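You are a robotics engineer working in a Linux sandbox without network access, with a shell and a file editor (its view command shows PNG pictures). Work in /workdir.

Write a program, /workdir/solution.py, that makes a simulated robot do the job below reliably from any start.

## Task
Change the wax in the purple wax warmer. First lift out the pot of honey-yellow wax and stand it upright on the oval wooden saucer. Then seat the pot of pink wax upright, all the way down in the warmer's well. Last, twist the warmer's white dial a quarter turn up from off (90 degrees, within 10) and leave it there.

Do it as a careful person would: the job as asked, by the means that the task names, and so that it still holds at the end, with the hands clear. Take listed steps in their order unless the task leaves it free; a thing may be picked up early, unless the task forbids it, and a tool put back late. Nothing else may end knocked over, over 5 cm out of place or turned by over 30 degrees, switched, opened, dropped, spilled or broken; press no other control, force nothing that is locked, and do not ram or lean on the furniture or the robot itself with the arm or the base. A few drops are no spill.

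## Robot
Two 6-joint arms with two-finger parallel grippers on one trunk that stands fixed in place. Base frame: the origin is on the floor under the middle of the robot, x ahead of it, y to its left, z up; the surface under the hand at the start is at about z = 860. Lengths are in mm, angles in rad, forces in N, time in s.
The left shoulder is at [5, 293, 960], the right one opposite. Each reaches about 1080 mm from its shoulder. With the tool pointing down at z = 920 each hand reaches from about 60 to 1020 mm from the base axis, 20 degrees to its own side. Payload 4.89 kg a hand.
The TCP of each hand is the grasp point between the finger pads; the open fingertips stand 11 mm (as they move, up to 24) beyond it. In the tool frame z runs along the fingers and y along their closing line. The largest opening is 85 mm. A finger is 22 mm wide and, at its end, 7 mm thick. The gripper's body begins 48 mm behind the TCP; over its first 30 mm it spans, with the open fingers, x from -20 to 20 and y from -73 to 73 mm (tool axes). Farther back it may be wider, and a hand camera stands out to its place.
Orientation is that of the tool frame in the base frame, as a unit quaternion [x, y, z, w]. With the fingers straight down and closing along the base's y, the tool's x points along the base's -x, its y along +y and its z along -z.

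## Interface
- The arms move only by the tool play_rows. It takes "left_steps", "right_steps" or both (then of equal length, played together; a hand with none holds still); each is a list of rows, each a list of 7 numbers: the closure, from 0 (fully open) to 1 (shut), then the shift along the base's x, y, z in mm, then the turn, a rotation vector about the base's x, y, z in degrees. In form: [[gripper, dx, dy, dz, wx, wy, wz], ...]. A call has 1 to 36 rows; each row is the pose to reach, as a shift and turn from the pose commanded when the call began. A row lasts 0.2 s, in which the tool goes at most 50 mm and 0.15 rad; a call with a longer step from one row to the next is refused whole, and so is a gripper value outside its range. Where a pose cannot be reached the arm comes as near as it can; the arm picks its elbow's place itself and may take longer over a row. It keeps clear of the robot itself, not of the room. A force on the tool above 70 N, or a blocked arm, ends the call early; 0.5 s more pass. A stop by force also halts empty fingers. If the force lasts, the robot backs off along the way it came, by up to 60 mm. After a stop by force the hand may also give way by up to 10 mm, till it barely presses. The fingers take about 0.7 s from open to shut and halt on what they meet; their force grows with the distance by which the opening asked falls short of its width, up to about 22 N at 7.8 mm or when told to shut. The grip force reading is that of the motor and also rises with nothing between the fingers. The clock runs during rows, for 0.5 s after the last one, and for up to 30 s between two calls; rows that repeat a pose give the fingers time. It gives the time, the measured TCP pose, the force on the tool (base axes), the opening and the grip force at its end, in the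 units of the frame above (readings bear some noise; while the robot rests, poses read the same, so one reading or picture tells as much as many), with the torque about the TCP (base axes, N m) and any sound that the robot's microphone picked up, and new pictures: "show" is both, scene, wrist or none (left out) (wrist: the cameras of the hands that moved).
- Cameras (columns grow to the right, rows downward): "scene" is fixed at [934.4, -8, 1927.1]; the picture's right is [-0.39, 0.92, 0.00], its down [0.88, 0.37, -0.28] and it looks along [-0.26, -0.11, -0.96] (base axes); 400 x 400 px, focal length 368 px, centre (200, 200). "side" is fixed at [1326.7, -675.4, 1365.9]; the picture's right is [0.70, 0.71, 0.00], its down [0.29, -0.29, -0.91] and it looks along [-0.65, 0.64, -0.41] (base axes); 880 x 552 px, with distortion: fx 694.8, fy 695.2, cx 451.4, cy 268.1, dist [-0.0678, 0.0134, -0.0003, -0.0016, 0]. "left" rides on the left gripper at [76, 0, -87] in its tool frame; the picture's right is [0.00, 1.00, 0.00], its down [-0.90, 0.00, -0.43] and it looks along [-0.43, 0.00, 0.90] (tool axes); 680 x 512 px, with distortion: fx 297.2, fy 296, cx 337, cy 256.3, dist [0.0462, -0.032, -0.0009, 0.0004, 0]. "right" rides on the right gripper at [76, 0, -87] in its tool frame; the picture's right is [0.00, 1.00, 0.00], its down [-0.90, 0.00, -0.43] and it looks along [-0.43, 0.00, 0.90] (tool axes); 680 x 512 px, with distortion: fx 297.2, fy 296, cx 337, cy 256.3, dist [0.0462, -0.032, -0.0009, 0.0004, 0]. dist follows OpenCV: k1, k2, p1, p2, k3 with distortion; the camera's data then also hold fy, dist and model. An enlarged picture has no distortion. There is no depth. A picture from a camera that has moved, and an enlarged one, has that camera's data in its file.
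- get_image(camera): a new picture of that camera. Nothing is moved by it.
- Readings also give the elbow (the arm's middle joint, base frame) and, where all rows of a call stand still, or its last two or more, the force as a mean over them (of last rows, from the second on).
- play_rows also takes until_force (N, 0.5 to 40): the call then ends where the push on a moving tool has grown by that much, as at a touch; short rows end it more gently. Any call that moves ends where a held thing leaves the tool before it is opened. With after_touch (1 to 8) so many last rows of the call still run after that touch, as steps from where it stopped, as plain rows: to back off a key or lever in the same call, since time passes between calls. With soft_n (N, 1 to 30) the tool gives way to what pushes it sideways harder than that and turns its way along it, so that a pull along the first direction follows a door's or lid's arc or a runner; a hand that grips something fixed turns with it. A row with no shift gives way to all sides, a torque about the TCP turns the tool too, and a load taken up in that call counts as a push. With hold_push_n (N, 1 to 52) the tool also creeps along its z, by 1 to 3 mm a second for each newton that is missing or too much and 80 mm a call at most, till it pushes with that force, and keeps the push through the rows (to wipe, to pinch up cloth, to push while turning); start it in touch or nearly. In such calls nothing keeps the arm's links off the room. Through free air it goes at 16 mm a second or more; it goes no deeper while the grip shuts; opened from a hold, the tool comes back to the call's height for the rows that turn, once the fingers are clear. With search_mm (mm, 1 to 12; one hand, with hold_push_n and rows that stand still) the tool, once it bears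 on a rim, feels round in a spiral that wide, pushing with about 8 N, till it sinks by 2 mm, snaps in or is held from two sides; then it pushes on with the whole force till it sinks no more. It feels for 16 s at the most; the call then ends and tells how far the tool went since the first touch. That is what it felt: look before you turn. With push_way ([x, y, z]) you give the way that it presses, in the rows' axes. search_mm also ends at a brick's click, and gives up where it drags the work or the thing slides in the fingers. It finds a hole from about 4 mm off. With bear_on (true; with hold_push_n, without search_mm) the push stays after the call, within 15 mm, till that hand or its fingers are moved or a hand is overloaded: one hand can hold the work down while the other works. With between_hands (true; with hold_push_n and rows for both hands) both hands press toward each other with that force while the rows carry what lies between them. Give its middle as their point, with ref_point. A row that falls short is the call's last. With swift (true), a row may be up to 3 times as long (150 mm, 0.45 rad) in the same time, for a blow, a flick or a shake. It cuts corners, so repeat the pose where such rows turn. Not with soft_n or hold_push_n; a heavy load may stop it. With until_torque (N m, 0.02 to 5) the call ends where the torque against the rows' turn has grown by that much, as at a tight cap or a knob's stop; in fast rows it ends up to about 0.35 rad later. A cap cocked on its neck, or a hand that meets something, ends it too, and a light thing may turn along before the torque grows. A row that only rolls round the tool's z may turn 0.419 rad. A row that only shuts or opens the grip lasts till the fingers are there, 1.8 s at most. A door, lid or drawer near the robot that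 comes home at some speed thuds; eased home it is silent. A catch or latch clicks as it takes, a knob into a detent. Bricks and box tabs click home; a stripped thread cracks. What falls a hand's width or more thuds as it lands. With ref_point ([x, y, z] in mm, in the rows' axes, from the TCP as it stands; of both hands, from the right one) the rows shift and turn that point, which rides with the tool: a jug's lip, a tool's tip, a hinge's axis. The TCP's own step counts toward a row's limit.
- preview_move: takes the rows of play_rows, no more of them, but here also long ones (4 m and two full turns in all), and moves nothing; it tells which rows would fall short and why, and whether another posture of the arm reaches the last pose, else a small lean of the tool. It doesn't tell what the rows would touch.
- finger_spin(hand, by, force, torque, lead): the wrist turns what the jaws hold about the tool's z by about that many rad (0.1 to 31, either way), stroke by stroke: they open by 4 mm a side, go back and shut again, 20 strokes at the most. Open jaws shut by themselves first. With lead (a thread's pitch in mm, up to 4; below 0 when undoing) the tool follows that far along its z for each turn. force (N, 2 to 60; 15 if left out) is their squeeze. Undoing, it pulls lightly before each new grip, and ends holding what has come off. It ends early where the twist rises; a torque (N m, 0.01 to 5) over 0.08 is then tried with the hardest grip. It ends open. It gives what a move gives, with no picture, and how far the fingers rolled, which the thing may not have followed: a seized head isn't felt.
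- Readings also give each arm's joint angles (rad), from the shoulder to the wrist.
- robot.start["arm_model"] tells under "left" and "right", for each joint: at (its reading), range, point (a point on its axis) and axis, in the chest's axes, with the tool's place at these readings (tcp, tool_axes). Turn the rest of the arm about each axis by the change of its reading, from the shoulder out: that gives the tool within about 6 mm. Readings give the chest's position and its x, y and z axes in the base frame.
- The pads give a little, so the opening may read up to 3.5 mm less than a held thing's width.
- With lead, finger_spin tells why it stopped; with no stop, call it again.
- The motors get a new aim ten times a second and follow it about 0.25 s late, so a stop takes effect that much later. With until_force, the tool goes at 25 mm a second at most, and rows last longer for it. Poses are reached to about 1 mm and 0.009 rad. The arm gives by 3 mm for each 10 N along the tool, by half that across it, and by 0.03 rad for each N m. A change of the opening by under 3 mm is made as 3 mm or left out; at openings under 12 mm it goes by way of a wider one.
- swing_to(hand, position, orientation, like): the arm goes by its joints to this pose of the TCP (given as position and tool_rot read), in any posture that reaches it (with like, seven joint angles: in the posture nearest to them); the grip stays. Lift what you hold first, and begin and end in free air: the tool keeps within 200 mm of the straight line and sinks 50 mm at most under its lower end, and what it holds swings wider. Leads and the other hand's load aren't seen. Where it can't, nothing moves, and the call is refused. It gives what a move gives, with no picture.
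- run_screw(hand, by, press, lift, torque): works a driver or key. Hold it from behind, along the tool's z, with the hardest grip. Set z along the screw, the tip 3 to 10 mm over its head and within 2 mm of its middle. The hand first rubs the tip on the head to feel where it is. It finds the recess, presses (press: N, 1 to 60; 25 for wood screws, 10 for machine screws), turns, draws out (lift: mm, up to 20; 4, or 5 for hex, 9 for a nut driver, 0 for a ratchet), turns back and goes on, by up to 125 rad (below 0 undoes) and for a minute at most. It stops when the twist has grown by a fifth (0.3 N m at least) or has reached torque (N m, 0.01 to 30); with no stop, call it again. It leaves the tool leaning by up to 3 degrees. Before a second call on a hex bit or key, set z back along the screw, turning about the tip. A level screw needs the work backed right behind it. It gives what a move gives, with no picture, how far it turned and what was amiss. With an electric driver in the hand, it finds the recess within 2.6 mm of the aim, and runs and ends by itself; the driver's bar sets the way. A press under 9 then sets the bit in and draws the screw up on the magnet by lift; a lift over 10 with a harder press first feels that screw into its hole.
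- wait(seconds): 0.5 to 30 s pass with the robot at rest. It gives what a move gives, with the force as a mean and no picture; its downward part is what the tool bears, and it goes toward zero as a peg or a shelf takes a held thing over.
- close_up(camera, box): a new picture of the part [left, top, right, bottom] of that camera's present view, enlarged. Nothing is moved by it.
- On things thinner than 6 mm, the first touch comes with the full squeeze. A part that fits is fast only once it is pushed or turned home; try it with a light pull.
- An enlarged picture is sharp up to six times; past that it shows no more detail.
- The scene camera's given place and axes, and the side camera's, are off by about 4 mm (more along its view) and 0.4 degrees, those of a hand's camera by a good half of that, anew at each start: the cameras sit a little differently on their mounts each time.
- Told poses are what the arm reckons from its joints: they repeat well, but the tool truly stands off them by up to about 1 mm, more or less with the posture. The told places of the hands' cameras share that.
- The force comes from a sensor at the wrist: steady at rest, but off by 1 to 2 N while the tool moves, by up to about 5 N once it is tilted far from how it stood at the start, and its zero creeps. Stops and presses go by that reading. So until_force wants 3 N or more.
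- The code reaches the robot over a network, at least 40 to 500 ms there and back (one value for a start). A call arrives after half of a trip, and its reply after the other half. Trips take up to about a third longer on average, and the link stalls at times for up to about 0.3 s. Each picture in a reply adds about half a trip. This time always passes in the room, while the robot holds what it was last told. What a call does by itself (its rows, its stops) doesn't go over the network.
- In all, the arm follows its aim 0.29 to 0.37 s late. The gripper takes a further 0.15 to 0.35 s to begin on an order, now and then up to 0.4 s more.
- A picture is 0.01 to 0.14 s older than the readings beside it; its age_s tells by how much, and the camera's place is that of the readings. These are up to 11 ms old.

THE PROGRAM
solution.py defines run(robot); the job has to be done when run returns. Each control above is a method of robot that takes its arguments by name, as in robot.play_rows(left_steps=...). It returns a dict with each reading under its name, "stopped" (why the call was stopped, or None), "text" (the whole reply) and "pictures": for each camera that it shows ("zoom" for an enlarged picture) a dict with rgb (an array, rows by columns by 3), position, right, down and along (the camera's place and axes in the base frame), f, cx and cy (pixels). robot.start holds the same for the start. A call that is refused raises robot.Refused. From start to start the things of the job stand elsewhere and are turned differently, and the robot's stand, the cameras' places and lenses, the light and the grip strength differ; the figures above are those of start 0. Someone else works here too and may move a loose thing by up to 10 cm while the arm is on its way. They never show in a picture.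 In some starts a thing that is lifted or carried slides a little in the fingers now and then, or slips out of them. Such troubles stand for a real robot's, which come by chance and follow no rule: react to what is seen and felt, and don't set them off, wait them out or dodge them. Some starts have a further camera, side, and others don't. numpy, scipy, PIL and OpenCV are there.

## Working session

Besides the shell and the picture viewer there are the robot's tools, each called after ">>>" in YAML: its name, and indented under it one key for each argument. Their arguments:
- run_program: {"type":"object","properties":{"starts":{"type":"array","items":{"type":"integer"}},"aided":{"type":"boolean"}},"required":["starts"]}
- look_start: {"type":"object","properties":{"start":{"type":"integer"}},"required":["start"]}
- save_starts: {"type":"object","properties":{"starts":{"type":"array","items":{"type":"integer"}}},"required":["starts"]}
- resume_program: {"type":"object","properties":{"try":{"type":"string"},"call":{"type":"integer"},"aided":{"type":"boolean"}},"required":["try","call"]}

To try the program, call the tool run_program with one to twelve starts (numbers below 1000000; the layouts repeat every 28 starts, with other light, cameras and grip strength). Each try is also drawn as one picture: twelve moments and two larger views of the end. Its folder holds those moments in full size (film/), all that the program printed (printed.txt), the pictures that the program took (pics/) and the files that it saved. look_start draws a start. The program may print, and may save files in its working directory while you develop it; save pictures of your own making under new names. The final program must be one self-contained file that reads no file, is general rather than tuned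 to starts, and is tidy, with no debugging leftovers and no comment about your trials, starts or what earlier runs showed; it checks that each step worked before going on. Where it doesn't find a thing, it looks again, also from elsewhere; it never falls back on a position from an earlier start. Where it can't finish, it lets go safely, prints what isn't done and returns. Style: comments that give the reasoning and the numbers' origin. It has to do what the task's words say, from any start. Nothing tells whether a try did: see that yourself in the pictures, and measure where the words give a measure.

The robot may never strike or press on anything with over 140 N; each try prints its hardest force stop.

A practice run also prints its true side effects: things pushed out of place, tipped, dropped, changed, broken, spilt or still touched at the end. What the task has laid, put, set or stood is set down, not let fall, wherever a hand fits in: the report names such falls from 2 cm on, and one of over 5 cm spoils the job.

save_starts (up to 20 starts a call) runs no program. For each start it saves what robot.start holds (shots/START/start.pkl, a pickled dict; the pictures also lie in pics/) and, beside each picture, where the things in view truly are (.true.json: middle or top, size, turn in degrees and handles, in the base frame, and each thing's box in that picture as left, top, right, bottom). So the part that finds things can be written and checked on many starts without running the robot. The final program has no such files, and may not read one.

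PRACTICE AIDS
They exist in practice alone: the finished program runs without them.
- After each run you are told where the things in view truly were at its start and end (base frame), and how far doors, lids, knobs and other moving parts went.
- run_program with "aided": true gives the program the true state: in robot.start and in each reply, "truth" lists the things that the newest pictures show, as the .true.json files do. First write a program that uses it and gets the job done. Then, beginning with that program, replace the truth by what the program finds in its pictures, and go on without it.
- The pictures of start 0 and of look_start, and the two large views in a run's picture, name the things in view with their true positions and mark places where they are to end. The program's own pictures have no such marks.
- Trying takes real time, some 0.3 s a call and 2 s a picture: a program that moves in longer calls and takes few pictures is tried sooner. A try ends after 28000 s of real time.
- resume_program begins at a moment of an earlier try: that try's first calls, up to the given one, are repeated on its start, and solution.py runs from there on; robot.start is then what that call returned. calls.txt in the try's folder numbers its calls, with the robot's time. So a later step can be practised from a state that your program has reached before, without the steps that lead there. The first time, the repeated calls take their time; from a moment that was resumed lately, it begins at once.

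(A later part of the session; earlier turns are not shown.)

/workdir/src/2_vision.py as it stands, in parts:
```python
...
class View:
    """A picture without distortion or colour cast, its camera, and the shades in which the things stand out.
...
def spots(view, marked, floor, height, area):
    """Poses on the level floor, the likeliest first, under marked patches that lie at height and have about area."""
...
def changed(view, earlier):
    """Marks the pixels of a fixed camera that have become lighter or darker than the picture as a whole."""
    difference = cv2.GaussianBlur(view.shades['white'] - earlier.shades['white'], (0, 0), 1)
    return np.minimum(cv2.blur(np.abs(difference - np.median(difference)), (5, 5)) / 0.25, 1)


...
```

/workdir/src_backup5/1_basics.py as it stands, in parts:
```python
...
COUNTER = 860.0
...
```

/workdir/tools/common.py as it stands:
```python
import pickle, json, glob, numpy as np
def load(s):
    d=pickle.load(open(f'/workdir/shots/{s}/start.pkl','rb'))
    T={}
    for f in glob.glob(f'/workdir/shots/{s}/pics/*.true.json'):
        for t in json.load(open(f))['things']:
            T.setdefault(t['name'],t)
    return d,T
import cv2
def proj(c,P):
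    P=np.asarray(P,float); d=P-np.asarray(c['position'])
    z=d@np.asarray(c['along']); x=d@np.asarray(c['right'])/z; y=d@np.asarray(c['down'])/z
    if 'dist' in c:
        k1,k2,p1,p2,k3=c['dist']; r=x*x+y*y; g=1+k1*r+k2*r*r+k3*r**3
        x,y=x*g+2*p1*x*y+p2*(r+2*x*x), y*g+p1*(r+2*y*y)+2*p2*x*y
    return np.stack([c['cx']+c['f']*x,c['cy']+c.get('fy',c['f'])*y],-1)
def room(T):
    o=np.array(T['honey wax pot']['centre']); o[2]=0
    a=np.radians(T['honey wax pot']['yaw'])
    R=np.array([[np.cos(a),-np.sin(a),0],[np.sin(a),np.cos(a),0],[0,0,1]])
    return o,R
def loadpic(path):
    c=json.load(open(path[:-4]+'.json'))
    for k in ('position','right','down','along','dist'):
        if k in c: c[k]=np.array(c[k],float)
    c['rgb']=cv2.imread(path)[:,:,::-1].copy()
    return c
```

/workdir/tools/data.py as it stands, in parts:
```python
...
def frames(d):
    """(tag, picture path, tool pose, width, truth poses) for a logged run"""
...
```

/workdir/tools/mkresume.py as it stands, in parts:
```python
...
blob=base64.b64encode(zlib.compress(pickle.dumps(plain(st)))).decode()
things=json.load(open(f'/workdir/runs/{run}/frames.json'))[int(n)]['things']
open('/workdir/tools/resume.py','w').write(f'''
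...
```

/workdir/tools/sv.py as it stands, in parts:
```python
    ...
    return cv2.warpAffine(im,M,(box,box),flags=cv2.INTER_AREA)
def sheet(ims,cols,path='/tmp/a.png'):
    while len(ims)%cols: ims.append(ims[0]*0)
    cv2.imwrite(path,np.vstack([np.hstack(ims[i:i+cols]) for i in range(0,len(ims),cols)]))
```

>>> run_program:
  starts: [74,75,77,81,82,83,85,90]
  aided: true

```text
start 74: the program ran to its end; ended at 297 s after 123 calls; force stops 0; side effects: none; picture: runs/030_start74/film.png
truly, at the start (base frame, mm): honey wax pot middle [997.0, -148.0, 948.0], turned -45.0 degrees; soap saucer middle [405.0, -185.0, 864.0], turned 63.0 degrees; rose wax pot middle [756.0, -487.0, 915.0], turned 17.0 degrees; wax warmer well top [997.0, -148.0, 894.0], turned -45.0 degrees; wax warmer dial middle [931.0, -215.0, 898.0], turned to 0.0 degrees (shut 0.0, open 180.0); skin care fridge door middle [584.0, 103.0, 991.0], turned to 0.0 degrees (shut 0.0, open 110.0); clay mask jar cap middle [566.0, -42.0, 902.0], turned -45.0 degrees; skin care fridge middle [668.0, 187.0, 995.0], turned -45.0 degrees; jade face stone middle [500.0, 26.0, 864.0], turned -30.0 degrees; clay mask jar middle [566.0, -42.0, 882.0], turned -45.0 degrees; facial steamer nozzle middle [786.0, -49.0, 1044.0], turned to 0.2 degrees (shut -25.0, open 20.0); jewellery chest bottom drawer middle [743.0, 263.0, 1285.0], slid to 0.0 (shut 0.0, open 90.0); jewellery chest middle drawer middle [743.0, 263.0, 1327.0], slid to 0.0 (shut 0.0, open 90.0); jewellery chest middle [746.0, 265.0, 1335.0], turned -45.0 degrees; face wash bottle middle [841.0, 141.0, 1342.0], turned -46.0 degrees; filling cup middle [693.0, -141.0, 903.0], turned -45.0 degrees
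truly, at the end (base frame, mm): honey wax pot middle [404.0, -184.0, 924.0], turned 1.0 degrees; soap saucer middle [405.0, -185.0, 864.0], turned 63.0 degrees; rose wax pot middle [996.0, -147.0, 949.0], turned -45.0 degrees; wax warmer well top [997.0, -148.0, 894.0], turned -45.0 degrees; wax warmer dial middle [930.0, -214.0, 898.0], turned to 89.1 degrees (shut 0.0, open 180.0); skin care fridge door middle [584.0, 103.0, 991.0], turned to 0.0 degrees (shut 0.0, open 110.0); clay mask jar cap middle [566.0, -42.0, 902.0], turned -45.0 degrees; skin care fridge middle [668.0, 187.0, 995.0], turned -45.0 degrees; jade face stone middle [500.0, 26.0, 864.0], turned -30.0 degrees; clay mask jar middle [566.0, -42.0, 882.0], turned -45.0 degrees; facial steamer nozzle middle [786.0, -49.0, 1044.0], turned to 0.2 degrees (shut -25.0, open 20.0); jewellery chest bottom drawer middle [743.0, 263.0, 1285.0], slid to 0.0 (shut 0.0, open 90.0); jewellery chest middle drawer middle [743.0, 263.0, 1327.0], slid to 0.0 (shut 0.0, open 90.0); jewellery chest middle [746.0, 265.0, 1335.0], turned -45.0 degrees; face wash bottle middle [841.0, 141.0, 1342.0], turned -46.0 degrees; filling cup middle [693.0, -141.0, 903.0], turned -45.0 degrees
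truly, parts that move: wax warmer dial turns from 0 (shut) to 180 (open) degrees: 0 at the start, 0 to 89.1 on the way, 89.1 at the end; skin care fridge door turns from 0 (shut) to 110 (open) degrees: 0 at the start, 0 to 0 on the way, 0 at the end; facial steamer nozzle turns from -25 (shut) to 20 (open) degrees: 0.2 at the start, 0.2 to 0.2 on the way, 0.2 at the end; jewellery chest bottom drawer slides from 0 (shut) to 90 (open) mm: 0 at the start, 0 to 0 on the way, 0 at the end; jewellery chest middle drawer slides from 0 (shut) to 90 (open) mm: 0 at the start, 0 to 0 on the way, 0 at the end; facial steamer switch turns from -11 (shut) to 11 (open) degrees: -11 at the start, -11 to -11 on the way, -11 at the end; night mask tube flip top turns from 0 (shut) to 150 (open) degrees: -0 at the start, -0 to -0 on the way, -0 at the end
Done: stand the pot of honey wax on the saucer.
Trying again: the pot of pink wax is no longer where it was.
  DROP pink 116
  truth rose wax pot [921.0, -340.0, 908.0] tilt 88
Trying again: the pot of pink wax slipped out of the fingers.
  truth rose wax pot [920.0, -300.0, 972.0] tilt 48
Trying again: there is no room to carry the pot of pink wax as it is held.
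  truth rose wax pot [1021.0, -139.0, 1029.0] tilt 5
Trying again: the pot of pink wax slipped out of the fingers.
  truth rose wax pot [1002.0, -142.0, 1045.0] tilt 17
Done: seat the pot of pink wax in the warmer.
Done: turn the dial a quarter turn up.
Done: leave both pots in their places, with the hands clear.

start 75: the program ran to its end; ended at 518 s after 147 calls; force stops 0; side effects: nail tips red was pushed out of place; picture: runs/030_start75/film.png
truly, at the start (base frame, mm): honey wax pot middle [997.0, -148.0, 948.0], turned -45.0 degrees; soap saucer middle [421.0, -238.0, 864.0], turned -122.0 degrees; rose wax pot middle [703.0, -345.0, 915.0], turned 19.0 degrees; wax warmer well top [997.0, -148.0, 894.0], turned -45.0 degrees; wax warmer dial middle [931.0, -215.0, 898.0], turned to 0.0 degrees (shut 0.0, open 180.0); skin care fridge door middle [584.0, 103.0, 991.0], turned to 0.0 degrees (shut 0.0, open 110.0); eye gel jar cap middle [636.0, 212.0, 1026.0], turned -45.0 degrees; eye gel jar middle [636.0, 212.0, 1010.0], turned -45.0 degrees; serum bottle middle [693.0, 156.0, 1030.0], turned -45.0 degrees; skin care fridge middle [668.0, 187.0, 995.0], turned -45.0 degrees; clay mask jar cap middle [566.0, -42.0, 902.0], turned -45.0 degrees; jade face stone middle [500.0, 26.0, 864.0], turned -30.0 degrees; jewellery chest bottom drawer middle [743.0, 263.0, 1285.0], slid to 0.0 (shut 0.0, open 90.0); clay mask jar middle [566.0, -42.0, 882.0], turned -45.0 degrees; jewellery chest middle drawer middle [743.0, 263.0, 1327.0], slid to 0.0 (shut 0.0, open 90.0); jewellery chest middle [746.0, 265.0, 1335.0], turned -45.0 degrees
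truly, at the end (base frame, mm): honey wax pot middle [421.0, -237.0, 924.0], turned 14.0 degrees; soap saucer middle [421.0, -238.0, 864.0], turned -122.0 degrees; rose wax pot middle [998.0, -149.0, 949.0], turned 19.0 degrees; wax warmer well top [997.0, -149.0, 894.0], turned -45.0 degrees; wax warmer dial middle [930.0, -215.0, 898.0], turned to 89.6 degrees (shut 0.0, open 180.0); skin care fridge door middle [584.0, 103.0, 991.0], turned to 0.0 degrees (shut 0.0, open 110.0); eye gel jar cap middle [636.0, 212.0, 1026.0], turned -45.0 degrees; eye gel jar middle [636.0, 212.0, 1010.0], turned -45.0 degrees; serum bottle middle [693.0, 156.0, 1030.0], turned -45.0 degrees; skin care fridge middle [668.0, 187.0, 995.0], turned -45.0 degrees; clay mask jar cap middle [566.0, -42.0, 902.0], turned -45.0 degrees; jade face stone middle [500.0, 26.0, 864.0], turned -30.0 degrees; jewellery chest bottom drawer middle [743.0, 263.0, 1285.0], slid to 0.0 (shut 0.0, open 90.0); clay mask jar middle [566.0, -42.0, 882.0], turned -45.0 degrees; jewellery chest middle drawer middle [743.0, 263.0, 1327.0], slid to 0.0 (shut 0.0, open 90.0); jewellery chest middle [746.0, 265.0, 1335.0], turned -45.0 degrees
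truly, parts that move: wax warmer dial turns from 0 (shut) to 180 (open) degrees: 0 at the start, 0 to 89.6 on the way, 89.6 at the end; skin care fridge door turns from 0 (shut) to 110 (open) degrees: 0 at the start, 0 to 0 on the way, 0 at the end; jewellery chest bottom drawer slides from 0 (shut) to 90 (open) mm: 0 at the start, 0 to 0 on the way, 0 at the end; jewellery chest middle drawer slides from 0 (shut) to 90 (open) mm: 0 at the start, 0 to 0 on the way, 0 at the end; facial steamer nozzle turns from -25 (shut) to 20 (open) degrees: 0.2 at the start, 0.2 to 0.2 on the way, 0.2 at the end; facial steamer switch turns from -11 (shut) to 11 (open) degrees: -11 at the start, -11 to -11 on the way, -11 at the end; make-up chest top drawer slides from 0 (shut) to 540 (open) mm: 0 at the start, 0 to 0 on the way, 0 at the end; night mask tube flip top turns from 0 (shut) to 150 (open) degrees: -0 at the start, -0 to -0 on the way, -0 at the end
  DROP honey 119
  truth honey wax pot [937.0, -411.0, 904.0] tilt 146
Trying again: the pot of honey wax slipped out of the fingers.
  truth honey wax pot [914.0, -353.0, 956.0] tilt 10
Trying again: there is no room to carry the pot of honey wax as it is held.
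Done: stand the pot of honey wax on the saucer.
Done: seat the pot of pink wax in the warmer.
Done: turn the dial a quarter turn up.
Done: leave both pots in their places, with the hands clear.

start 77: the program ran to its end; ended at 240 s after 117 calls; force stops 0; side effects: none; picture: runs/030_start77/film.png
truly, at the start (base frame, mm): honey wax pot middle [997.0, -148.0, 948.0], turned -45.0 degrees; soap saucer middle [742.0, -489.0, 864.0], turned -70.0 degrees; rose wax pot middle [805.0, -262.0, 915.0], turned -148.0 degrees; wax warmer well top [997.0, -148.0, 894.0], turned -45.0 degrees; wax warmer dial middle [931.0, -215.0, 898.0], turned to 0.0 degrees (shut 0.0, open 180.0); skin care fridge door middle [584.0, 103.0, 991.0], turned to 0.0 degrees (shut 0.0, open 110.0); clay mask jar cap middle [566.0, -42.0, 902.0], turned -45.0 degrees; jade face stone middle [500.0, 26.0, 864.0], turned -30.0 degrees; eye gel jar middle [636.0, 212.0, 1010.0], turned -45.0 degrees; clay mask jar middle [566.0, -42.0, 882.0], turned -45.0 degrees; skin care fridge middle [668.0, 187.0, 995.0], turned -45.0 degrees; jewellery chest bottom drawer middle [743.0, 263.0, 1285.0], slid to 0.0 (shut 0.0, open 90.0); facial steamer nozzle middle [786.0, -49.0, 1044.0], turned to 0.2 degrees (shut -25.0, open 20.0); jewellery chest middle drawer middle [743.0, 263.0, 1327.0], slid to 0.0 (shut 0.0, open 90.0)
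truly, at the end (base frame, mm): honey wax pot middle [744.0, -489.0, 924.0], turned -44.0 degrees; soap saucer middle [742.0, -489.0, 864.0], turned -70.0 degrees; rose wax pot middle [996.0, -149.0, 949.0], turned 151.0 degrees; wax warmer well top [997.0, -148.0, 894.0], turned -45.0 degrees; wax warmer dial middle [930.0, -215.0, 898.0], turned to 88.7 degrees (shut 0.0, open 180.0); skin care fridge door middle [584.0, 103.0, 991.0], turned to 0.0 degrees (shut 0.0, open 110.0); clay mask jar cap middle [566.0, -42.0, 902.0], turned -45.0 degrees; jade face stone middle [500.0, 26.0, 864.0], turned -30.0 degrees; eye gel jar middle [636.0, 212.0, 1010.0], turned -45.0 degrees; clay mask jar middle [566.0, -42.0, 882.0], turned -45.0 degrees; skin care fridge middle [668.0, 187.0, 995.0], turned -45.0 degrees; jewellery chest bottom drawer middle [743.0, 263.0, 1285.0], slid to 0.0 (shut 0.0, open 90.0); facial steamer nozzle middle [786.0, -49.0, 1044.0], turned to 0.2 degrees (shut -25.0, open 20.0); jewellery chest middle drawer middle [743.0, 263.0, 1327.0], slid to 0.0 (shut 0.0, open 90.0)
truly, parts that move: wax warmer dial turns from 0 (shut) to 180 (open) degrees: 0 at the start, 0 to 88.7 on the way, 88.7 at the end; skin care fridge door turns from 0 (shut) to 110 (open) degrees: 0 at the start, 0 to 0 on the way, 0 at the end; jewellery chest bottom drawer slides from 0 (shut) to 90 (open) mm: 0 at the start, 0 to 0 on the way, 0 at the end; facial steamer nozzle turns from -25 (shut) to 20 (open) degrees: 0.2 at the start, 0.2 to 0.2 on the way, 0.2 at the end; jewellery chest middle drawer slides from 0 (shut) to 90 (open) mm: 0 at the start, 0 to 0 on the way, 0 at the end; facial steamer switch turns from -11 (shut) to 11 (open) degrees: -11 at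 the start, -11 to -11 on the way, -11 at the end; nail lamp start button slides from 0 (shut) to 4 (open) mm: -0 at the start, -0 to -0 on the way, -0 at the end; night mask tube flip top turns from 0 (shut) to 150 (open) degrees: -0 at the start, -0 to -0 on the way, -0 at the end
Done: stand the pot of honey wax on the saucer.
Trying again: the pot of pink wax slipped out of the fingers.
Trying again: the pot of pink wax is no longer where it was.
  DROP pink 83
  truth rose wax pot [885.0, -354.0, 908.0] tilt 88
Trying again: the pot of pink wax slipped out of the fingers.
  truth rose wax pot [901.0, -337.0, 957.0] tilt 21
Trying again: the pot of pink wax slipped out of the fingers.
Done: seat the pot of pink wax in the warmer.
Done: turn the dial a quarter turn up.
Done: leave both pots in their places, with the hands clear.

start 81: the program ran to its end; ended at 226 s after 94 calls; force stops 0; side effects: none; picture: runs/030_start81/film.png
truly, at the start (base frame, mm): honey wax pot middle [1032.0, -113.0, 948.0], turned -45.0 degrees; soap saucer middle [535.0, -215.0, 864.0], turned -149.0 degrees; rose wax pot middle [853.0, -479.0, 915.0], turned 21.0 degrees; wax warmer well top [1032.0, -113.0, 894.0], turned -45.0 degrees; wax warmer dial middle [966.0, -180.0, 898.0], turned to 0.0 degrees (shut 0.0, open 180.0); skin care fridge door middle [620.0, 138.0, 991.0], turned to 0.0 degrees (shut 0.0, open 110.0); clay mask jar cap middle [601.0, -7.0, 902.0], turned -45.0 degrees; jade face stone middle [535.0, 61.0, 864.0], turned -30.0 degrees; clay mask jar middle [601.0, -7.0, 882.0], turned -45.0 degrees; eye gel jar middle [672.0, 247.0, 1010.0], turned -45.0 degrees; serum bottle middle [728.0, 191.0, 1030.0], turned -45.0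 degrees; skin care fridge middle [704.0, 223.0, 995.0], turned -45.0 degrees
truly, at the end (base frame, mm): honey wax pot middle [535.0, -214.0, 924.0], turned -61.0 degrees; soap saucer middle [535.0, -215.0, 864.0], turned -149.0 degrees; rose wax pot middle [1033.0, -113.0, 949.0], turned 112.0 degrees; wax warmer well top [1032.0, -113.0, 894.0], turned -45.0 degrees; wax warmer dial middle [967.0, -180.0, 898.0], turned to 89.1 degrees (shut 0.0, open 180.0); skin care fridge door middle [620.0, 138.0, 991.0], turned to 0.0 degrees (shut 0.0, open 110.0); clay mask jar cap middle [601.0, -7.0, 902.0], turned -45.0 degrees; jade face stone middle [535.0, 61.0, 864.0], turned -30.0 degrees; clay mask jar middle [601.0, -7.0, 882.0], turned -45.0 degrees; eye gel jar middle [672.0, 247.0, 1010.0], turned -45.0 degrees; serum bottle middle [728.0, 191.0, 1030.0], turned -45.0 degrees; skin care fridge middle [704.0, 223.0, 995.0], turned -45.0 degrees
truly, parts that move: wax warmer dial turns from 0 (shut) to 180 (open) degrees: 0 at the start, 0 to 89.1 on the way, 89.1 at the end; skin care fridge door turns from 0 (shut) to 110 (open) degrees: 0 at the start, 0 to 0 on the way, 0 at the end; facial steamer nozzle turns from -25 (shut) to 20 (open) degrees: 0.2 at the start, 0.2 to 0.2 on the way, 0.2 at the end; facial steamer switch turns from -11 (shut) to 11 (open) degrees: -11 at the start, -11 to -11 on the way, -11 at the end; make-up chest top drawer slides from 0 (shut) to 540 (open) mm: 0 at the start, 0 to 0 on the way, 0 at the end; night mask tube flip top turns from 0 (shut) to 150 (open) degrees: -0 at the start, -0 to -0 on the way, -0 at the end
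  DROP honey 102
  truth honey wax pot [799.0, -248.0, 904.0] tilt 146
Trying again: the pot of honey wax slipped out of the fingers.
  truth honey wax pot [852.0, -234.0, 946.0] tilt 15
Done: stand the pot of honey wax on the saucer.
Done: seat the pot of pink wax in the warmer.
Done: turn the dial a quarter turn up.
Done: leave both pots in their places, with the hands clear.

start 82: the program ran to its end; ended at 266 s after 93 calls; force stops 0; side effects: none; picture: runs/030_start82/film.png
truly, at the start (base frame, mm): honey wax pot middle [1068.0, -148.0, 948.0], turned -45.0 degrees; soap saucer middle [587.0, -334.0, 864.0], turned -78.0 degrees; rose wax pot middle [903.0, -520.0, 915.0], turned -179.0 degrees; wax warmer well top [1068.0, -148.0, 894.0], turned -45.0 degrees; wax warmer dial middle [1001.0, -215.0, 898.0], turned to 0.0 degrees (shut 0.0, open 180.0); skin care fridge door middle [655.0, 103.0, 991.0], turned to 0.0 degrees (shut 0.0, open 110.0); jade face stone middle [570.0, 26.0, 864.0], turned -30.0 degrees; eye gel jar cap middle [707.0, 212.0, 1026.0], turned -45.0 degrees; clay mask jar cap middle [636.0, -42.0, 902.0], turned -45.0 degrees; eye gel jar middle [707.0, 212.0, 1010.0], turned -45.0 degrees; clay mask jar middle [636.0, -42.0, 882.0], turned -45.0 degrees
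truly, at the end (base frame, mm): honey wax pot middle [587.0, -333.0, 924.0], turned -98.0 degrees; soap saucer middle [587.0, -334.0, 864.0], turned -78.0 degrees; rose wax pot middle [1066.0, -148.0, 949.0], turned -90.0 degrees; wax warmer well top [1067.0, -148.0, 894.0], turned -45.0 degrees; wax warmer dial middle [1000.0, -215.0, 898.0], turned to 90.5 degrees (shut 0.0, open 180.0); skin care fridge door middle [655.0, 103.0, 991.0], turned to 0.0 degrees (shut 0.0, open 110.0); jade face stone middle [570.0, 26.0, 864.0], turned -30.0 degrees; eye gel jar cap middle [707.0, 212.0, 1026.0], turned -45.0 degrees; clay mask jar cap middle [636.0, -42.0, 902.0], turned -45.0 degrees; eye gel jar middle [707.0, 212.0, 1010.0], turned -45.0 degrees; filling cup middle [764.0, -141.0, 903.0], turned -45.0 degrees; clay mask jar middle [636.0, -42.0, 882.0], turned -45.0 degrees
truly, parts that move: wax warmer dial turns from 0 (shut) to 180 (open) degrees: 0 at the start, 0 to 90.5 on the way, 90.5 at the end; skin care fridge door turns from 0 (shut) to 110 (open) degrees: 0 at the start, 0 to 0 on the way, 0 at the end; facial steamer nozzle turns from -25 (shut) to 20 (open) degrees: 0.2 at the start, 0.2 to 0.2 on the way, 0.2 at the end; facial steamer switch turns from -11 (shut) to 11 (open) degrees: -11 at the start, -11 to -11 on the way, -11 at the end; nail remover flip top turns from 0 (shut) to 150 (open) degrees: -0 at the start, -0 to -0 on the way, -0 at the end; night mask tube flip top turns from 0 (shut) to 150 (open) degrees: -0 at the start, -0 to -0 on the way, -0 at the end; make-up chest top drawer slides from 0 (shut) to 540 (open) mm: 0 at the start, 0 to 0 on the way, 0 at the end
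  DROP honey 119
  truth honey wax pot [840.0, -260.0, 904.0] tilt 146
Trying again: the pot of honey wax slipped out of the fingers.
  truth honey wax pot [937.0, -254.0, 963.0] tilt 48
Done: stand the pot of honey wax on the saucer.
Done: seat the pot of pink wax in the warmer.
Done: turn the dial a quarter turn up.
Done: leave both pots in their places, with the hands clear.

start 83: the program ran to its end; ended at 215 s after 93 calls; force stops 0; side effects: none; picture: runs/030_start83/film.png
truly, at the start (base frame, mm): honey wax pot middle [997.0, -148.0, 948.0], turned -45.0 degrees; soap saucer middle [464.0, -168.0, 864.0], turned 47.0 degrees; rose wax pot middle [746.0, -383.0, 915.0], turned -59.0 degrees; wax warmer well top [997.0, -148.0, 894.0], turned -45.0 degrees; wax warmer dial middle [931.0, -215.0, 898.0], turned to 0.0 degrees (shut 0.0, open 180.0); skin care fridge door middle [584.0, 103.0, 991.0], turned to 0.0 degrees (shut 0.0, open 110.0); clay mask jar cap middle [566.0, -42.0, 902.0], turned -45.0 degrees; jade face stone middle [500.0, 26.0, 864.0], turned -30.0 degrees; clay mask jar middle [566.0, -42.0, 882.0], turned -45.0 degrees; skin care fridge middle [668.0, 187.0, 995.0], turned -45.0 degrees; facial steamer nozzle middle [786.0, -49.0, 1044.0], turned to 0.2 degrees (shut -25.0, open 20.0); filling cup middle [693.0, -141.0, 903.0], turned -45.0 degrees; jewellery chest bottom drawer middle [743.0, 263.0, 1285.0], slid to 0.0 (shut 0.0, open 90.0); facial steamer switch middle [763.0, -26.0, 902.0], turned to -11.0 degrees (shut -11.0, open 11.0); jewellery chest middle drawer middle [743.0, 263.0, 1327.0], slid to 0.0 (shut 0.0, open 90.0); jewellery chest middle [746.0, 265.0, 1335.0], turned -45.0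 degrees
truly, at the end (base frame, mm): honey wax pot middle [463.0, -168.0, 924.0], turned -104.0 degrees; soap saucer middle [464.0, -168.0, 864.0], turned 47.0 degrees; rose wax pot middle [997.0, -149.0, 949.0], turned -31.0 degrees; wax warmer well top [997.0, -149.0, 894.0], turned -45.0 degrees; wax warmer dial middle [931.0, -216.0, 898.0], turned to 90.8 degrees (shut 0.0, open 180.0); skin care fridge door middle [584.0, 103.0, 991.0], turned to 0.0 degrees (shut 0.0, open 110.0); clay mask jar cap middle [566.0, -42.0, 902.0], turned -45.0 degrees; jade face stone middle [500.0, 26.0, 864.0], turned -30.0 degrees; clay mask jar middle [566.0, -42.0, 882.0], turned -45.0 degrees; skin care fridge middle [668.0, 187.0, 995.0], turned -45.0 degrees; facial steamer nozzle middle [786.0, -49.0, 1044.0], turned to 0.2 degrees (shut -25.0, open 20.0); filling cup middle [693.0, -141.0, 903.0], turned -45.0 degrees; jewellery chest bottom drawer middle [743.0, 263.0, 1285.0], slid to 0.0 (shut 0.0, open 90.0); facial steamer switch middle [763.0, -26.0, 902.0], turned to -11.0 degrees (shut -11.0, open 11.0); jewellery chest middle drawer middle [743.0, 263.0, 1327.0], slid to 0.0 (shut 0.0, open 90.0); jewellery chest middle [746.0, 265.0, 1335.0], turned -45.0 degrees
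truly, parts that move: wax warmer dial turns from 0 (shut) to 180 (open) degrees: 0 at the start, 0 to 90.9 on the way, 90.8 at the end; skin care fridge door turns from 0 (shut) to 110 (open) degrees: 0 at the start, 0 to 0 on the way, 0 at the end; facial steamer nozzle turns from -25 (shut) to 20 (open) degrees: 0.2 at the start, 0.2 to 0.2 on the way, 0.2 at the end; jewellery chest bottom drawer slides from 0 (shut) to 90 (open) mm: 0 at the start, 0 to 0 on the way, 0 at the end; facial steamer switch turns from -11 (shut) to 11 (open) degrees: -11 at the start, -11 to -11 on the way, -11 at the end; jewellery chest middle drawer slides from 0 (shut) to 90 (open) mm: 0 at the start, 0 to 0 on the way, 0 at the end; night mask tube flip top turns from 0 (shut) to 150 (open) degrees: -0 at the start, -0 to -0 on the way, -0 at the end; nail remover flip top turns from 0 (shut) to 150 (open) degrees: -0 at the start, -0 to -0 on the way, -0 at the end
  DROP honey 34
  truth honey wax pot [1010.0, -144.0, 990.0] tilt 27
Trying again: the pot of honey wax slipped out of the fingers.
  truth honey wax pot [994.0, -145.0, 1047.0] tilt 19
Done: stand the pot of honey wax on the saucer.
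Trying again: the pot of pink wax slipped out of the fingers.
Done: seat the pot of pink wax in the warmer.
Done: turn the dial a quarter turn up.
Done: leave both pots in their places, with the hands clear.

start 85: the program ran to its end; ended at 266 s after 112 calls; force stops 0; side effects: none; picture: runs/030_start85/film.png
truly, at the start (base frame, mm): honey wax pot middle [997.0, -148.0, 948.0], turned -45.0 degrees; soap saucer middle [478.0, -296.0, 864.0], turned -123.0 degrees; rose wax pot middle [742.0, -406.0, 915.0], turned 57.0 degrees; wax warmer well top [997.0, -148.0, 894.0], turned -45.0 degrees; wax warmer dial middle [931.0, -215.0, 898.0], turned to 0.0 degrees (shut 0.0, open 180.0); skin care fridge door middle [584.0, 103.0, 991.0], turned to 0.0 degrees (shut 0.0, open 110.0); eye gel jar cap middle [636.0, 212.0, 1026.0], turned -45.0 degrees; jade face stone middle [500.0, 26.0, 864.0], turned -30.0 degrees; clay mask jar cap middle [566.0, -42.0, 902.0], turned -45.0 degrees; skin care fridge middle [668.0, 187.0, 995.0], turned -45.0 degrees; clay mask jar middle [566.0, -42.0, 882.0], turned -45.0 degrees; jewellery chest bottom drawer middle [743.0, 263.0, 1285.0], slid to 0.0 (shut 0.0, open 90.0); jewellery chest middle drawer middle [743.0, 263.0, 1327.0], slid to 0.0 (shut 0.0, open 90.0); jewellery chest top drawer middle [743.0, 263.0, 1369.0], slid to 0.0 (shut 0.0, open 90.0); jewellery chest middle [746.0, 265.0, 1335.0], turned -45.0 degrees
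truly, at the end (base frame, mm): honey wax pot middle [479.0, -297.0, 923.0], turned -129.0 degrees; soap saucer middle [478.0, -296.0, 864.0], turned -123.0 degrees; rose wax pot middle [997.0, -149.0, 949.0], turned 113.0 degrees; wax warmer well top [997.0, -149.0, 894.0], turned -45.0 degrees; wax warmer dial middle [931.0, -216.0, 898.0], turned to 90.0 degrees (shut 0.0, open 180.0); skin care fridge door middle [584.0, 103.0, 991.0], turned to 0.0 degrees (shut 0.0, open 110.0); eye gel jar cap middle [636.0, 212.0, 1026.0], turned -45.0 degrees; jade face stone middle [500.0, 26.0, 864.0], turned -30.0 degrees; clay mask jar cap middle [566.0, -42.0, 902.0], turned -45.0 degrees; skin care fridge middle [668.0, 187.0, 995.0], turned -45.0 degrees; clay mask jar middle [566.0, -42.0, 882.0], turned -45.0 degrees; jewellery chest bottom drawer middle [743.0, 263.0, 1285.0], slid to 0.0 (shut 0.0, open 90.0); jewellery chest middle drawer middle [743.0, 263.0, 1327.0], slid to 0.0 (shut 0.0, open 90.0); jewellery chest top drawer middle [743.0, 263.0, 1369.0], slid to 0.0 (shut 0.0, open 90.0); jewellery chest middle [746.0, 265.0, 1335.0], turned -45.0 degrees
truly, parts that move: wax warmer dial turns from 0 (shut) to 180 (open) degrees: 0 at the start, 0 to 90 on the way, 90 at the end; skin care fridge door turns from 0 (shut) to 110 (open) degrees: 0 at the start, 0 to 0 on the way, 0 at the end; jewellery chest bottom drawer slides from 0 (shut) to 90 (open) mm: 0 at the start, 0 to 0 on the way, 0 at the end; jewellery chest middle drawer slides from 0 (shut) to 90 (open) mm: 0 at the start, 0 to 0 on the way, 0 at the end; jewellery chest top drawer slides from 0 (shut) to 90 (open) mm: 0 at the start, 0 to 0 on the way, 0 at the end; facial steamer nozzle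 turns from -25 (shut) to 20 (open) degrees: 0.2 at the start, 0.2 to 0.2 on the way, 0.2 at the end; facial steamer switch turns from -11 (shut) to 11 (open) degrees: -11 at the start, -11 to -11 on the way, -11 at the end; make-up chest top drawer slides from 0 (shut) to 540 (open) mm: 0 at the start, 0 to 0 on the way, 0 at the end
  DROP honey 100
  truth honey wax pot [755.0, -263.0, 904.0] tilt 146
Trying again: the pot of honey wax slipped out of the fingers.
  truth honey wax pot [820.0, -253.0, 942.0] tilt 7
Done: stand the pot of honey wax on the saucer.
Trying again: the pot of pink wax has slid toward the fingertips.
Done: seat the pot of pink wax in the warmer.
Done: turn the dial a quarter turn up.
Done: leave both pots in their places, with the hands clear.

start 90: the program ran to its end; ended at 169 s after 72 calls; force stops 0; side effects: none; picture: runs/030_start90/film.png
truly, at the start (base frame, mm): honey wax pot middle [1032.0, -113.0, 948.0], turned -45.0 degrees; soap saucer middle [628.0, -279.0, 864.0], turned 178.0 degrees; rose wax pot middle [791.0, -441.0, 915.0], turned -19.0 degrees; wax warmer well top [1032.0, -113.0, 894.0], turned -45.0 degrees; wax warmer dial middle [966.0, -180.0, 898.0], turned to 0.0 degrees (shut 0.0, open 180.0); skin care fridge door middle [620.0, 138.0, 991.0], turned to 0.0 degrees (shut 0.0, open 110.0); clay mask jar cap middle [601.0, -7.0, 902.0], turned -45.0 degrees; jade face stone middle [535.0, 61.0, 864.0], turned -30.0 degrees; clay mask jar middle [601.0, -7.0, 882.0], turned -45.0 degrees; skin care fridge middle [704.0, 223.0, 995.0], turned -45.0 degrees; facial steamer nozzle middle [821.0, -13.0, 1044.0], turned to 0.2 degrees (shut -25.0, open 20.0); jewellery chest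 bottom drawer middle [779.0, 298.0, 1285.0], slid to 0.0 (shut 0.0, open 90.0); jewellery chest middle drawer middle [779.0, 298.0, 1327.0], slid to 0.0 (shut 0.0, open 90.0); jewellery chest middle [781.0, 301.0, 1335.0], turned -45.0 degrees; jewellery chest top drawer middle [779.0, 298.0, 1369.0], slid to 0.0 (shut 0.0, open 90.0); filling cup middle [728.0, -106.0, 903.0], turned -45.0 degrees
truly, at the end (base frame, mm): honey wax pot middle [628.0, -279.0, 924.0], turned -44.0 degrees; soap saucer middle [628.0, -279.0, 864.0], turned 178.0 degrees; rose wax pot middle [1032.0, -114.0, 949.0], turned -47.0 degrees; wax warmer well top [1031.0, -113.0, 894.0], turned -45.0 degrees; wax warmer dial middle [965.0, -179.0, 898.0], turned to 90.2 degrees (shut 0.0, open 180.0); skin care fridge door middle [620.0, 138.0, 991.0], turned to 0.0 degrees (shut 0.0, open 110.0); clay mask jar cap middle [601.0, -7.0, 902.0], turned -45.0 degrees; jade face stone middle [535.0, 61.0, 864.0], turned -30.0 degrees; clay mask jar middle [601.0, -7.0, 882.0], turned -45.0 degrees; skin care fridge middle [704.0, 223.0, 995.0], turned -45.0 degrees; facial steamer nozzle middle [821.0, -13.0, 1044.0], turned to 0.2 degrees (shut -25.0, open 20.0); jewellery chest bottom drawer middle [779.0, 298.0, 1285.0], slid to 0.0 (shut 0.0, open 90.0); jewellery chest middle drawer middle [779.0, 298.0, 1327.0], slid to 0.0 (shut 0.0, open 90.0); jewellery chest middle [781.0, 301.0, 1335.0], turned -45.0 degrees; jewellery chest top drawer middle [779.0, 298.0, 1369.0], slid to 0.0 (shut 0.0, open 90.0); filling cup middle [728.0, -106.0, 903.0], turned -45.0 degrees
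truly, parts that move: wax warmer dial turns from 0 (shut) to 180 (open) degrees: 0 at the start, 0 to 90.5 on the way, 90.2 at the end; skin care fridge door turns from 0 (shut) to 110 (open) degrees: 0 at the start, 0 to 0 on the way, 0 at the end; facial steamer nozzle turns from -25 (shut) to 20 (open) degrees: 0.2 at the start, 0.2 to 0.2 on the way, 0.2 at the end; jewellery chest bottom drawer slides from 0 (shut) to 90 (open) mm: 0 at the start, 0 to 0 on the way, 0 at the end; jewellery chest middle drawer slides from 0 (shut) to 90 (open) mm: 0 at the start, 0 to 0 on the way, 0 at the end; jewellery chest top drawer slides from 0 (shut) to 90 (open) mm: 0 at the start, 0 to 0 on the way, 0 at the end; facial steamer switch turns from -11 (shut) to 11 (open) degrees: -11 at the start, -11 to -11 on the way, -11 at the end; night mask tube flip top turns from 0 (shut) to 150 (open) degrees: -0 at the start, -0 to -0 on the way, -0 at the end
Done: stand the pot of honey wax on the saucer.
  DROP pink 79
Trying again: the pot of pink wax slipped out of the fingers.
Done: seat the pot of pink wax in the warmer.
Done: turn the dial a quarter turn up.
Done: leave both pots in their places, with the hands clear.
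```

```bash
cd /workdir && ls -la solution.py && ls runs | tail -10 && cut -c1-150 runs/030_start75/log.txt | grep "NUDGE\|plan_nudge\|DROP\|TRUTH\|zoom_in honey\|see honey True\|plan_grasp\|!!\|refuge\|stopped" | head -60
```

```text
-rw-r--r-- 1 agent agent 83363 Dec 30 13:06 solution.py
028_start99
029_start99
030_start74
030_start75
030_start77
030_start81
030_start82
030_start83
030_start85
030_start90
  zoom_in honey True [ 993.9 -146.1  894. ] y135 t0.0 (0.1s)
  plan_grasp [35. 46.] (-1, 27) (0.3s)
  see honey True [ 997.3 -148.7  894. ] y135 t0.0 (0.6s)
  see honey True [ 997.1 -148.9  894. ] y135 t0.0 (0.0s)
   DROP honey 119.04253543800564 [ 953.6 -260.3  988. ] y139 t0.0
   TRUTH drop honey wax pot [937.0, -411.0, 904.0] yaw 26.0 tilt 146 [831.0, 978.0]
   TRUTH drop rose wax pot [703.0, -345.0, 915.0] yaw 19.0 tilt 0 [860.0, 969.0]
 !! carry Setback('the pot of honey wax slipped out of the fingers')
  zoom_in honey False [ 935.5 -281.8  860. ] y139 t0.0 (0.2s)
  zoom_in honey False [ 935.5 -281.8  860. ] y139 t0.0 (0.2s)
  zoom_in honey False [ 935.5 -281.8  860. ] y139 t0.0 (0.2s)
  zoom_in honey True [514.1 -24.1 910.8] y70 t96.2 (0.2s)
  plan_grasp None (0.6s)
NUDGE honey
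  plan_nudge [610. -89. 954.] [-0.47  0.27 -0.84] (1.3s)
  plan_nudge [610. -89. 954.] [-0.47  0.27 -0.84] (1.4s)
  zoom_in honey False [514.1 -24.1 910.8] y70 t96.2 (0.2s)
  plan_grasp None (0.9s)
NUDGE honey
  plan_nudge [610. -89. 954.] [-0.47  0.27 -0.84] (1.8s)
  plan_nudge [610. -89. 954.] [-0.47  0.27 -0.84] (1.6s)
  zoom_in honey True [ 925.4 -383.3  947.8] y44 t145.9 (0.2s)
  plan_grasp None (0.1s)
NUDGE honey
  plan_nudge [ 955. -473.  959.] [ 0.18  0.68 -0.71] (0.7s)
  see honey True [ 924.4 -384.3  952.6] y25 t147.3 (7.2s)
  plan_nudge [ 955. -474.  963.] [ 0.18  0.68 -0.71] (0.7s)
  zoom_in honey True [ 899.4 -301.8  906.9] y23 t89.3 (0.2s)
  plan_grasp [28. 78.] (1, 27) (1.3s)
  see honey True [ 901.3 -299.6  905.9] y22 t88.0 (12.8s)
  see honey True [ 900.  -301.5  907.6] y23 t88.6 (0.3s)
   TRUTH held honey wax pot [914.0, -353.0, 956.0] yaw 18.0 tilt 10 [890.0, 1022.0]
   TRUTH held rose wax pot [703.0, -345.0, 915.0] yaw 19.0 tilt 0 [860.0, 969.0]
  refuge [ 862.3 -282.2  902.2] y18 t10.3 (0.1s)
 !! carry Setback('there is no room to carry the pot of honey wax as it is held')
   t377.1 n15 [ 875.7 -273.5  973.4] err 16.0 0.002 w5.6 F[-0.8, 1.4, -2.7] stopped in row 12 (right hand): the force on the tool changed by as much a
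  see honey True [ 866.  -276.7  860. ] y13 t0.0 (0.3s)
  plan_grasp [35. 93.] (-1, 27) (0.3s)
  see honey True [ 864.8 -276.3  860. ] y13 t0.0 (0.4s)
  see honey True [ 865.1 -276.8  860. ] y13 t0.0 (0.4s)
   TRUTH held honey wax pot [426.0, -239.0, 970.0] yaw 14.0 tilt 1 [914.0, 1025.0]
   TRUTH held rose wax pot [703.0, -345.0, 915.0] yaw 19.0 tilt 0 [860.0, 969.0]
   t420.6 n10 [ 420.3 -235.7  972.7] err 6.5 0.000 w5.6 F[-0.5, 1.0, -3.0] stopped in row 10 (right hand): the force on the tool changed by as much as
  see honey True [ 421.1 -236.4  869. ] y14 t0.0 (0.4s)
  plan_grasp [56. 22.] (1, 27) (0.4s)
   t465.6 n27 [ 997.8 -148.9  997.9] err 7.7 0.000 w5.6 F[-1.1, 1.1, -1.4] stopped in row 27 (right hand): the force on the tool changed by as much as
```

View /workdir/runs/030_start75/film.png

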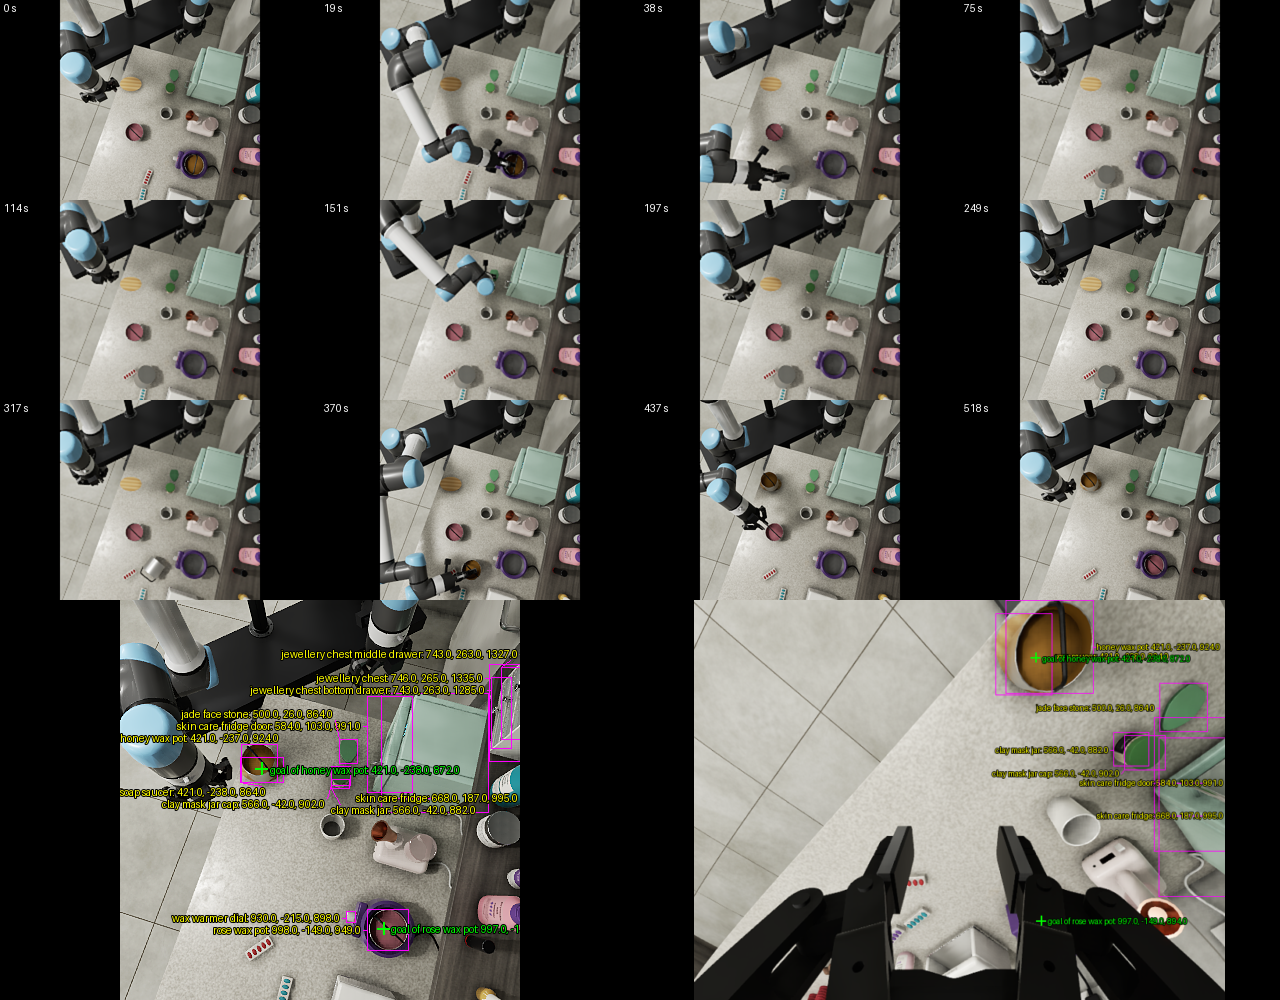

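```bash
cd /workdir && cut -c1-130 runs/030_start75/log.txt | grep "NUDGE\|FIND\|spot honey\|zoom_in honey\|see honey\|fallen_pot\|search *honey n1 " | sed -n 8,75p; ls runs/030_start75/pics | grep "png" | grep -v right | head -40 | tr '\n' ' '
```

```text
  see honey True [ 997.1 -148.9  894. ] y135 t0.0 (0.0s)
FIND honey
  fallen_pot    honey s0.00 None (4.2s)
  spot honey s0.18 [ 933.  -258.1  860. ] y146 t0.0 (4.5s)
  see honey False [ 935.5 -281.8  860. ] y139 t0.0 (4.8s)
  fallen_pot    honey s0.62 [ 970.1 -389.9  898.7] y61 t78.0 (10.7s)
  spot honey s0.62 [ 970.1 -389.9  898.7] y61 t78.0 (10.9s)
  search    honey n1 s0.54 [ 970.7 -394.1  904.2] y53 t77.2 (0.1s)
  zoom_in honey False [ 935.5 -281.8  860. ] y139 t0.0 (0.2s)
  fallen_pot    honey s0.62 [502.1 -66.8 914.8] y-109 t92.0 (11.1s)
  spot honey s0.62 [502.1 -66.8 914.8] y-109 t92.0 (11.4s)
  search    honey n1 s0.78 [509.8 -35.7 913. ] y-108 t97.4 (0.2s)
  zoom_in honey False [ 935.5 -281.8  860. ] y139 t0.0 (0.2s)
  fallen_pot    honey s0.35 [ 418.4 -347.2  905.5] y-64 t86.1 (5.7s)
  spot honey s0.35 [ 418.4 -347.2  905.5] y-64 t86.1 (5.9s)
  see honey False [ 935.5 -281.8  860. ] y139 t0.0 (6.0s)
  fallen_pot    honey s0.70 [521.9 101.  945.5] y-90 t143.5 (12.3s)
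  spot honey s0.70 [521.9 101.  945.5] y-90 t143.5 (12.5s)
  search    honey n1 s0.61 [521.4 101.9 943.3] y142 t144.6 (0.1s)
  zoom_in honey False [ 935.5 -281.8  860. ] y139 t0.0 (0.2s)
  fallen_pot    honey s0.59 [515.5 -46.9 910.8] y-120 t89.0 (11.2s)
  spot honey s0.59 [515.5 -46.9 910.8] y-120 t89.0 (11.4s)
  search    honey n1 s0.80 [514.1 -24.1 908.2] y-110 t96.2 (0.1s)
  zoom_in honey True [514.1 -24.1 910.8] y70 t96.2 (0.2s)
FIND saucer
NUDGE honey
  fallen_pot    honey s0.31 [ 464.1 -113.9  904.8] y15 t91.2 (5.8s)
  spot honey s0.33 [504.  -14.5 910.9] y64 t96.2 (6.1s)
  see honey False [514.1 -24.1 910.8] y70 t96.2 (6.5s)
FIND honey
  fallen_pot    honey s0.32 [ 428.5 -344.6  910.7] y135 t91.9 (6.2s)
  spot honey s0.32 [ 428.5 -344.6  910.7] y135 t91.9 (6.5s)
  see honey False [514.1 -24.1 910.8] y70 t96.2 (6.9s)
  fallen_pot    honey s0.63 [1041.8 -105.3  919. ] y137 t90.5 (11.6s)
  spot honey s0.63 [1041.8 -105.3  919. ] y137 t90.5 (11.8s)
  search    honey n1 s0.46 [1039.  -104.9  927.3] y137 t90.0 (0.1s)
  zoom_in honey False [514.1 -24.1 910.8] y70 t96.2 (0.2s)
  fallen_pot    honey s0.57 [514.7 -47.  910.7] y-119 t89.3 (11.9s)
  spot honey s0.67 [509.5 -36.5 910.8] y73 t96.2 (12.2s)
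NUDGE honey
  fallen_pot    honey s0.31 [ 464.7 -113.3  905.3] y15 t91.1 (6.5s)
  spot honey s0.31 [504.1 -14.3 910.8] y63 t96.2 (6.8s)
  see honey False [514.1 -24.1 910.8] y70 t96.2 (7.3s)
FIND honey
  fallen_pot    honey s0.34 [ 410.9 -326.9  914.7] y132 t91.8 (5.5s)
  spot honey s0.34 [ 410.9 -326.9  914.7] y132 t91.8 (5.9s)
  see honey False [514.1 -24.1 910.8] y70 t96.2 (6.2s)
  fallen_pot    honey s0.94 [ 926.3 -383.4  947.8] y10 t146.1 (10.7s)
  spot honey s0.94 [ 926.3 -383.4  947.8] y10 t146.1 (11.0s)
  search    honey n1 s0.98 [ 925.4 -383.3  950.2] y-136 t145.9 (0.1s)
  zoom_in honey True [ 925.4 -383.3  947.8] y44 t145.9 (0.2s)
NUDGE honey
  fallen_pot    honey s0.34 [ 754.8 -247.7  874.4] y110 t10.1 (6.4s)
  spot honey s0.44 [ 926.  -378.9  948.7] y38 t145.9 (6.8s)
  see honey True [ 924.4 -384.3  952.6] y25 t147.3 (7.2s)
FIND honey
  fallen_pot    honey s0.34 [ 410.8 -326.8  914. ] y132 t91.8 (6.3s)
  spot honey s0.47 [ 925.6 -402.6  952.6] y36 t147.3 (6.7s)
  see honey False [ 924.4 -384.3  952.6] y25 t147.3 (7.1s)
  fallen_pot    honey s0.94 [ 900.8 -302.6  906.9] y-157 t89.1 (10.5s)
  spot honey s0.94 [ 900.8 -302.6  906.9] y-157 t89.1 (10.7s)
  search    honey n1 s0.93 [ 899.4 -301.8  913.4] y-157 t89.3 (0.1s)
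  zoom_in honey True [ 899.4 -301.8  906.9] y23 t89.3 (0.2s)
  search    honey n1 s0.26 [ 924.1 -391.3  860. ] y76 t0.0 (0.2s)
  fallen_pot    honey s0.87 [ 901.1 -299.9  906.2] y-157 t88.1 (11.9s)
  spot honey s0.87 [ 901.1 -299.9  906.2] y-157 t88.1 (12.5s)
  see honey True [ 901.3 -299.6  905.9] y22 t88.0 (12.8s)
  spot honey s0.86 [ 900.5 -301.3  906.6] y23 t88.1 (0.0s)
000_left.png 000_scene.png 000_side.png 001_scene.png 002_zoom.png 003_zoom.png 004_zoom.png 005_zoom.png 009_scene.png 021_scene.png 029_scene.png 030_zoom.png 032_side.png 033_zoom.png 039_scene.png 040_zoom.png 042_side.png 043_zoom.png 063_scene.png 064_zoom.png 066_side.png 083_scene.png 084_zoom.png 101_scene.png 102_zoom.png 107_scene.png 115_scene.png 122_scene.png 125_scene.png 133_scene.png 141_scene.png 175_scene.png 
```

```bash
cd /workdir && cat > /tmp/t26.py <<'P'
exec(open('/workdir/tools/pl.py').read())
import json
r='/workdir/runs/030_start75'
W=np.array(json.load(open(r+'/frames.json'))[5]['things']['warmer'])
e=View(loadpic(r+'/pics/000_scene.png')); ims=[]
for n in ('029','039','083'):
    pic=loadpic(r+f'/pics/{n}_scene.png'); v=View(pic); L=changed(v,e)
    print(n,[T[:2,3].round().tolist() for T in spots(v,L,COUNTER,59,12000)])
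    ims.append(np.vstack([pic['rgb'][:,:,::-1],cv2.cvtColor(np.uint8(L*255),cv2.COLOR_GRAY2BGR)]))
cv2.imwrite('/tmp/a.png',np.hstack(ims))
P
python /tmp/t26.py
```

```text
029 [[330.0, -48.0], [998.0, -143.0], [422.0, -172.0]]
039 [[341.0, -29.0], [996.0, -144.0], [493.0, 129.0]]
083 [[329.0, -47.0], [998.0, -144.0], [931.0, -397.0]]
```

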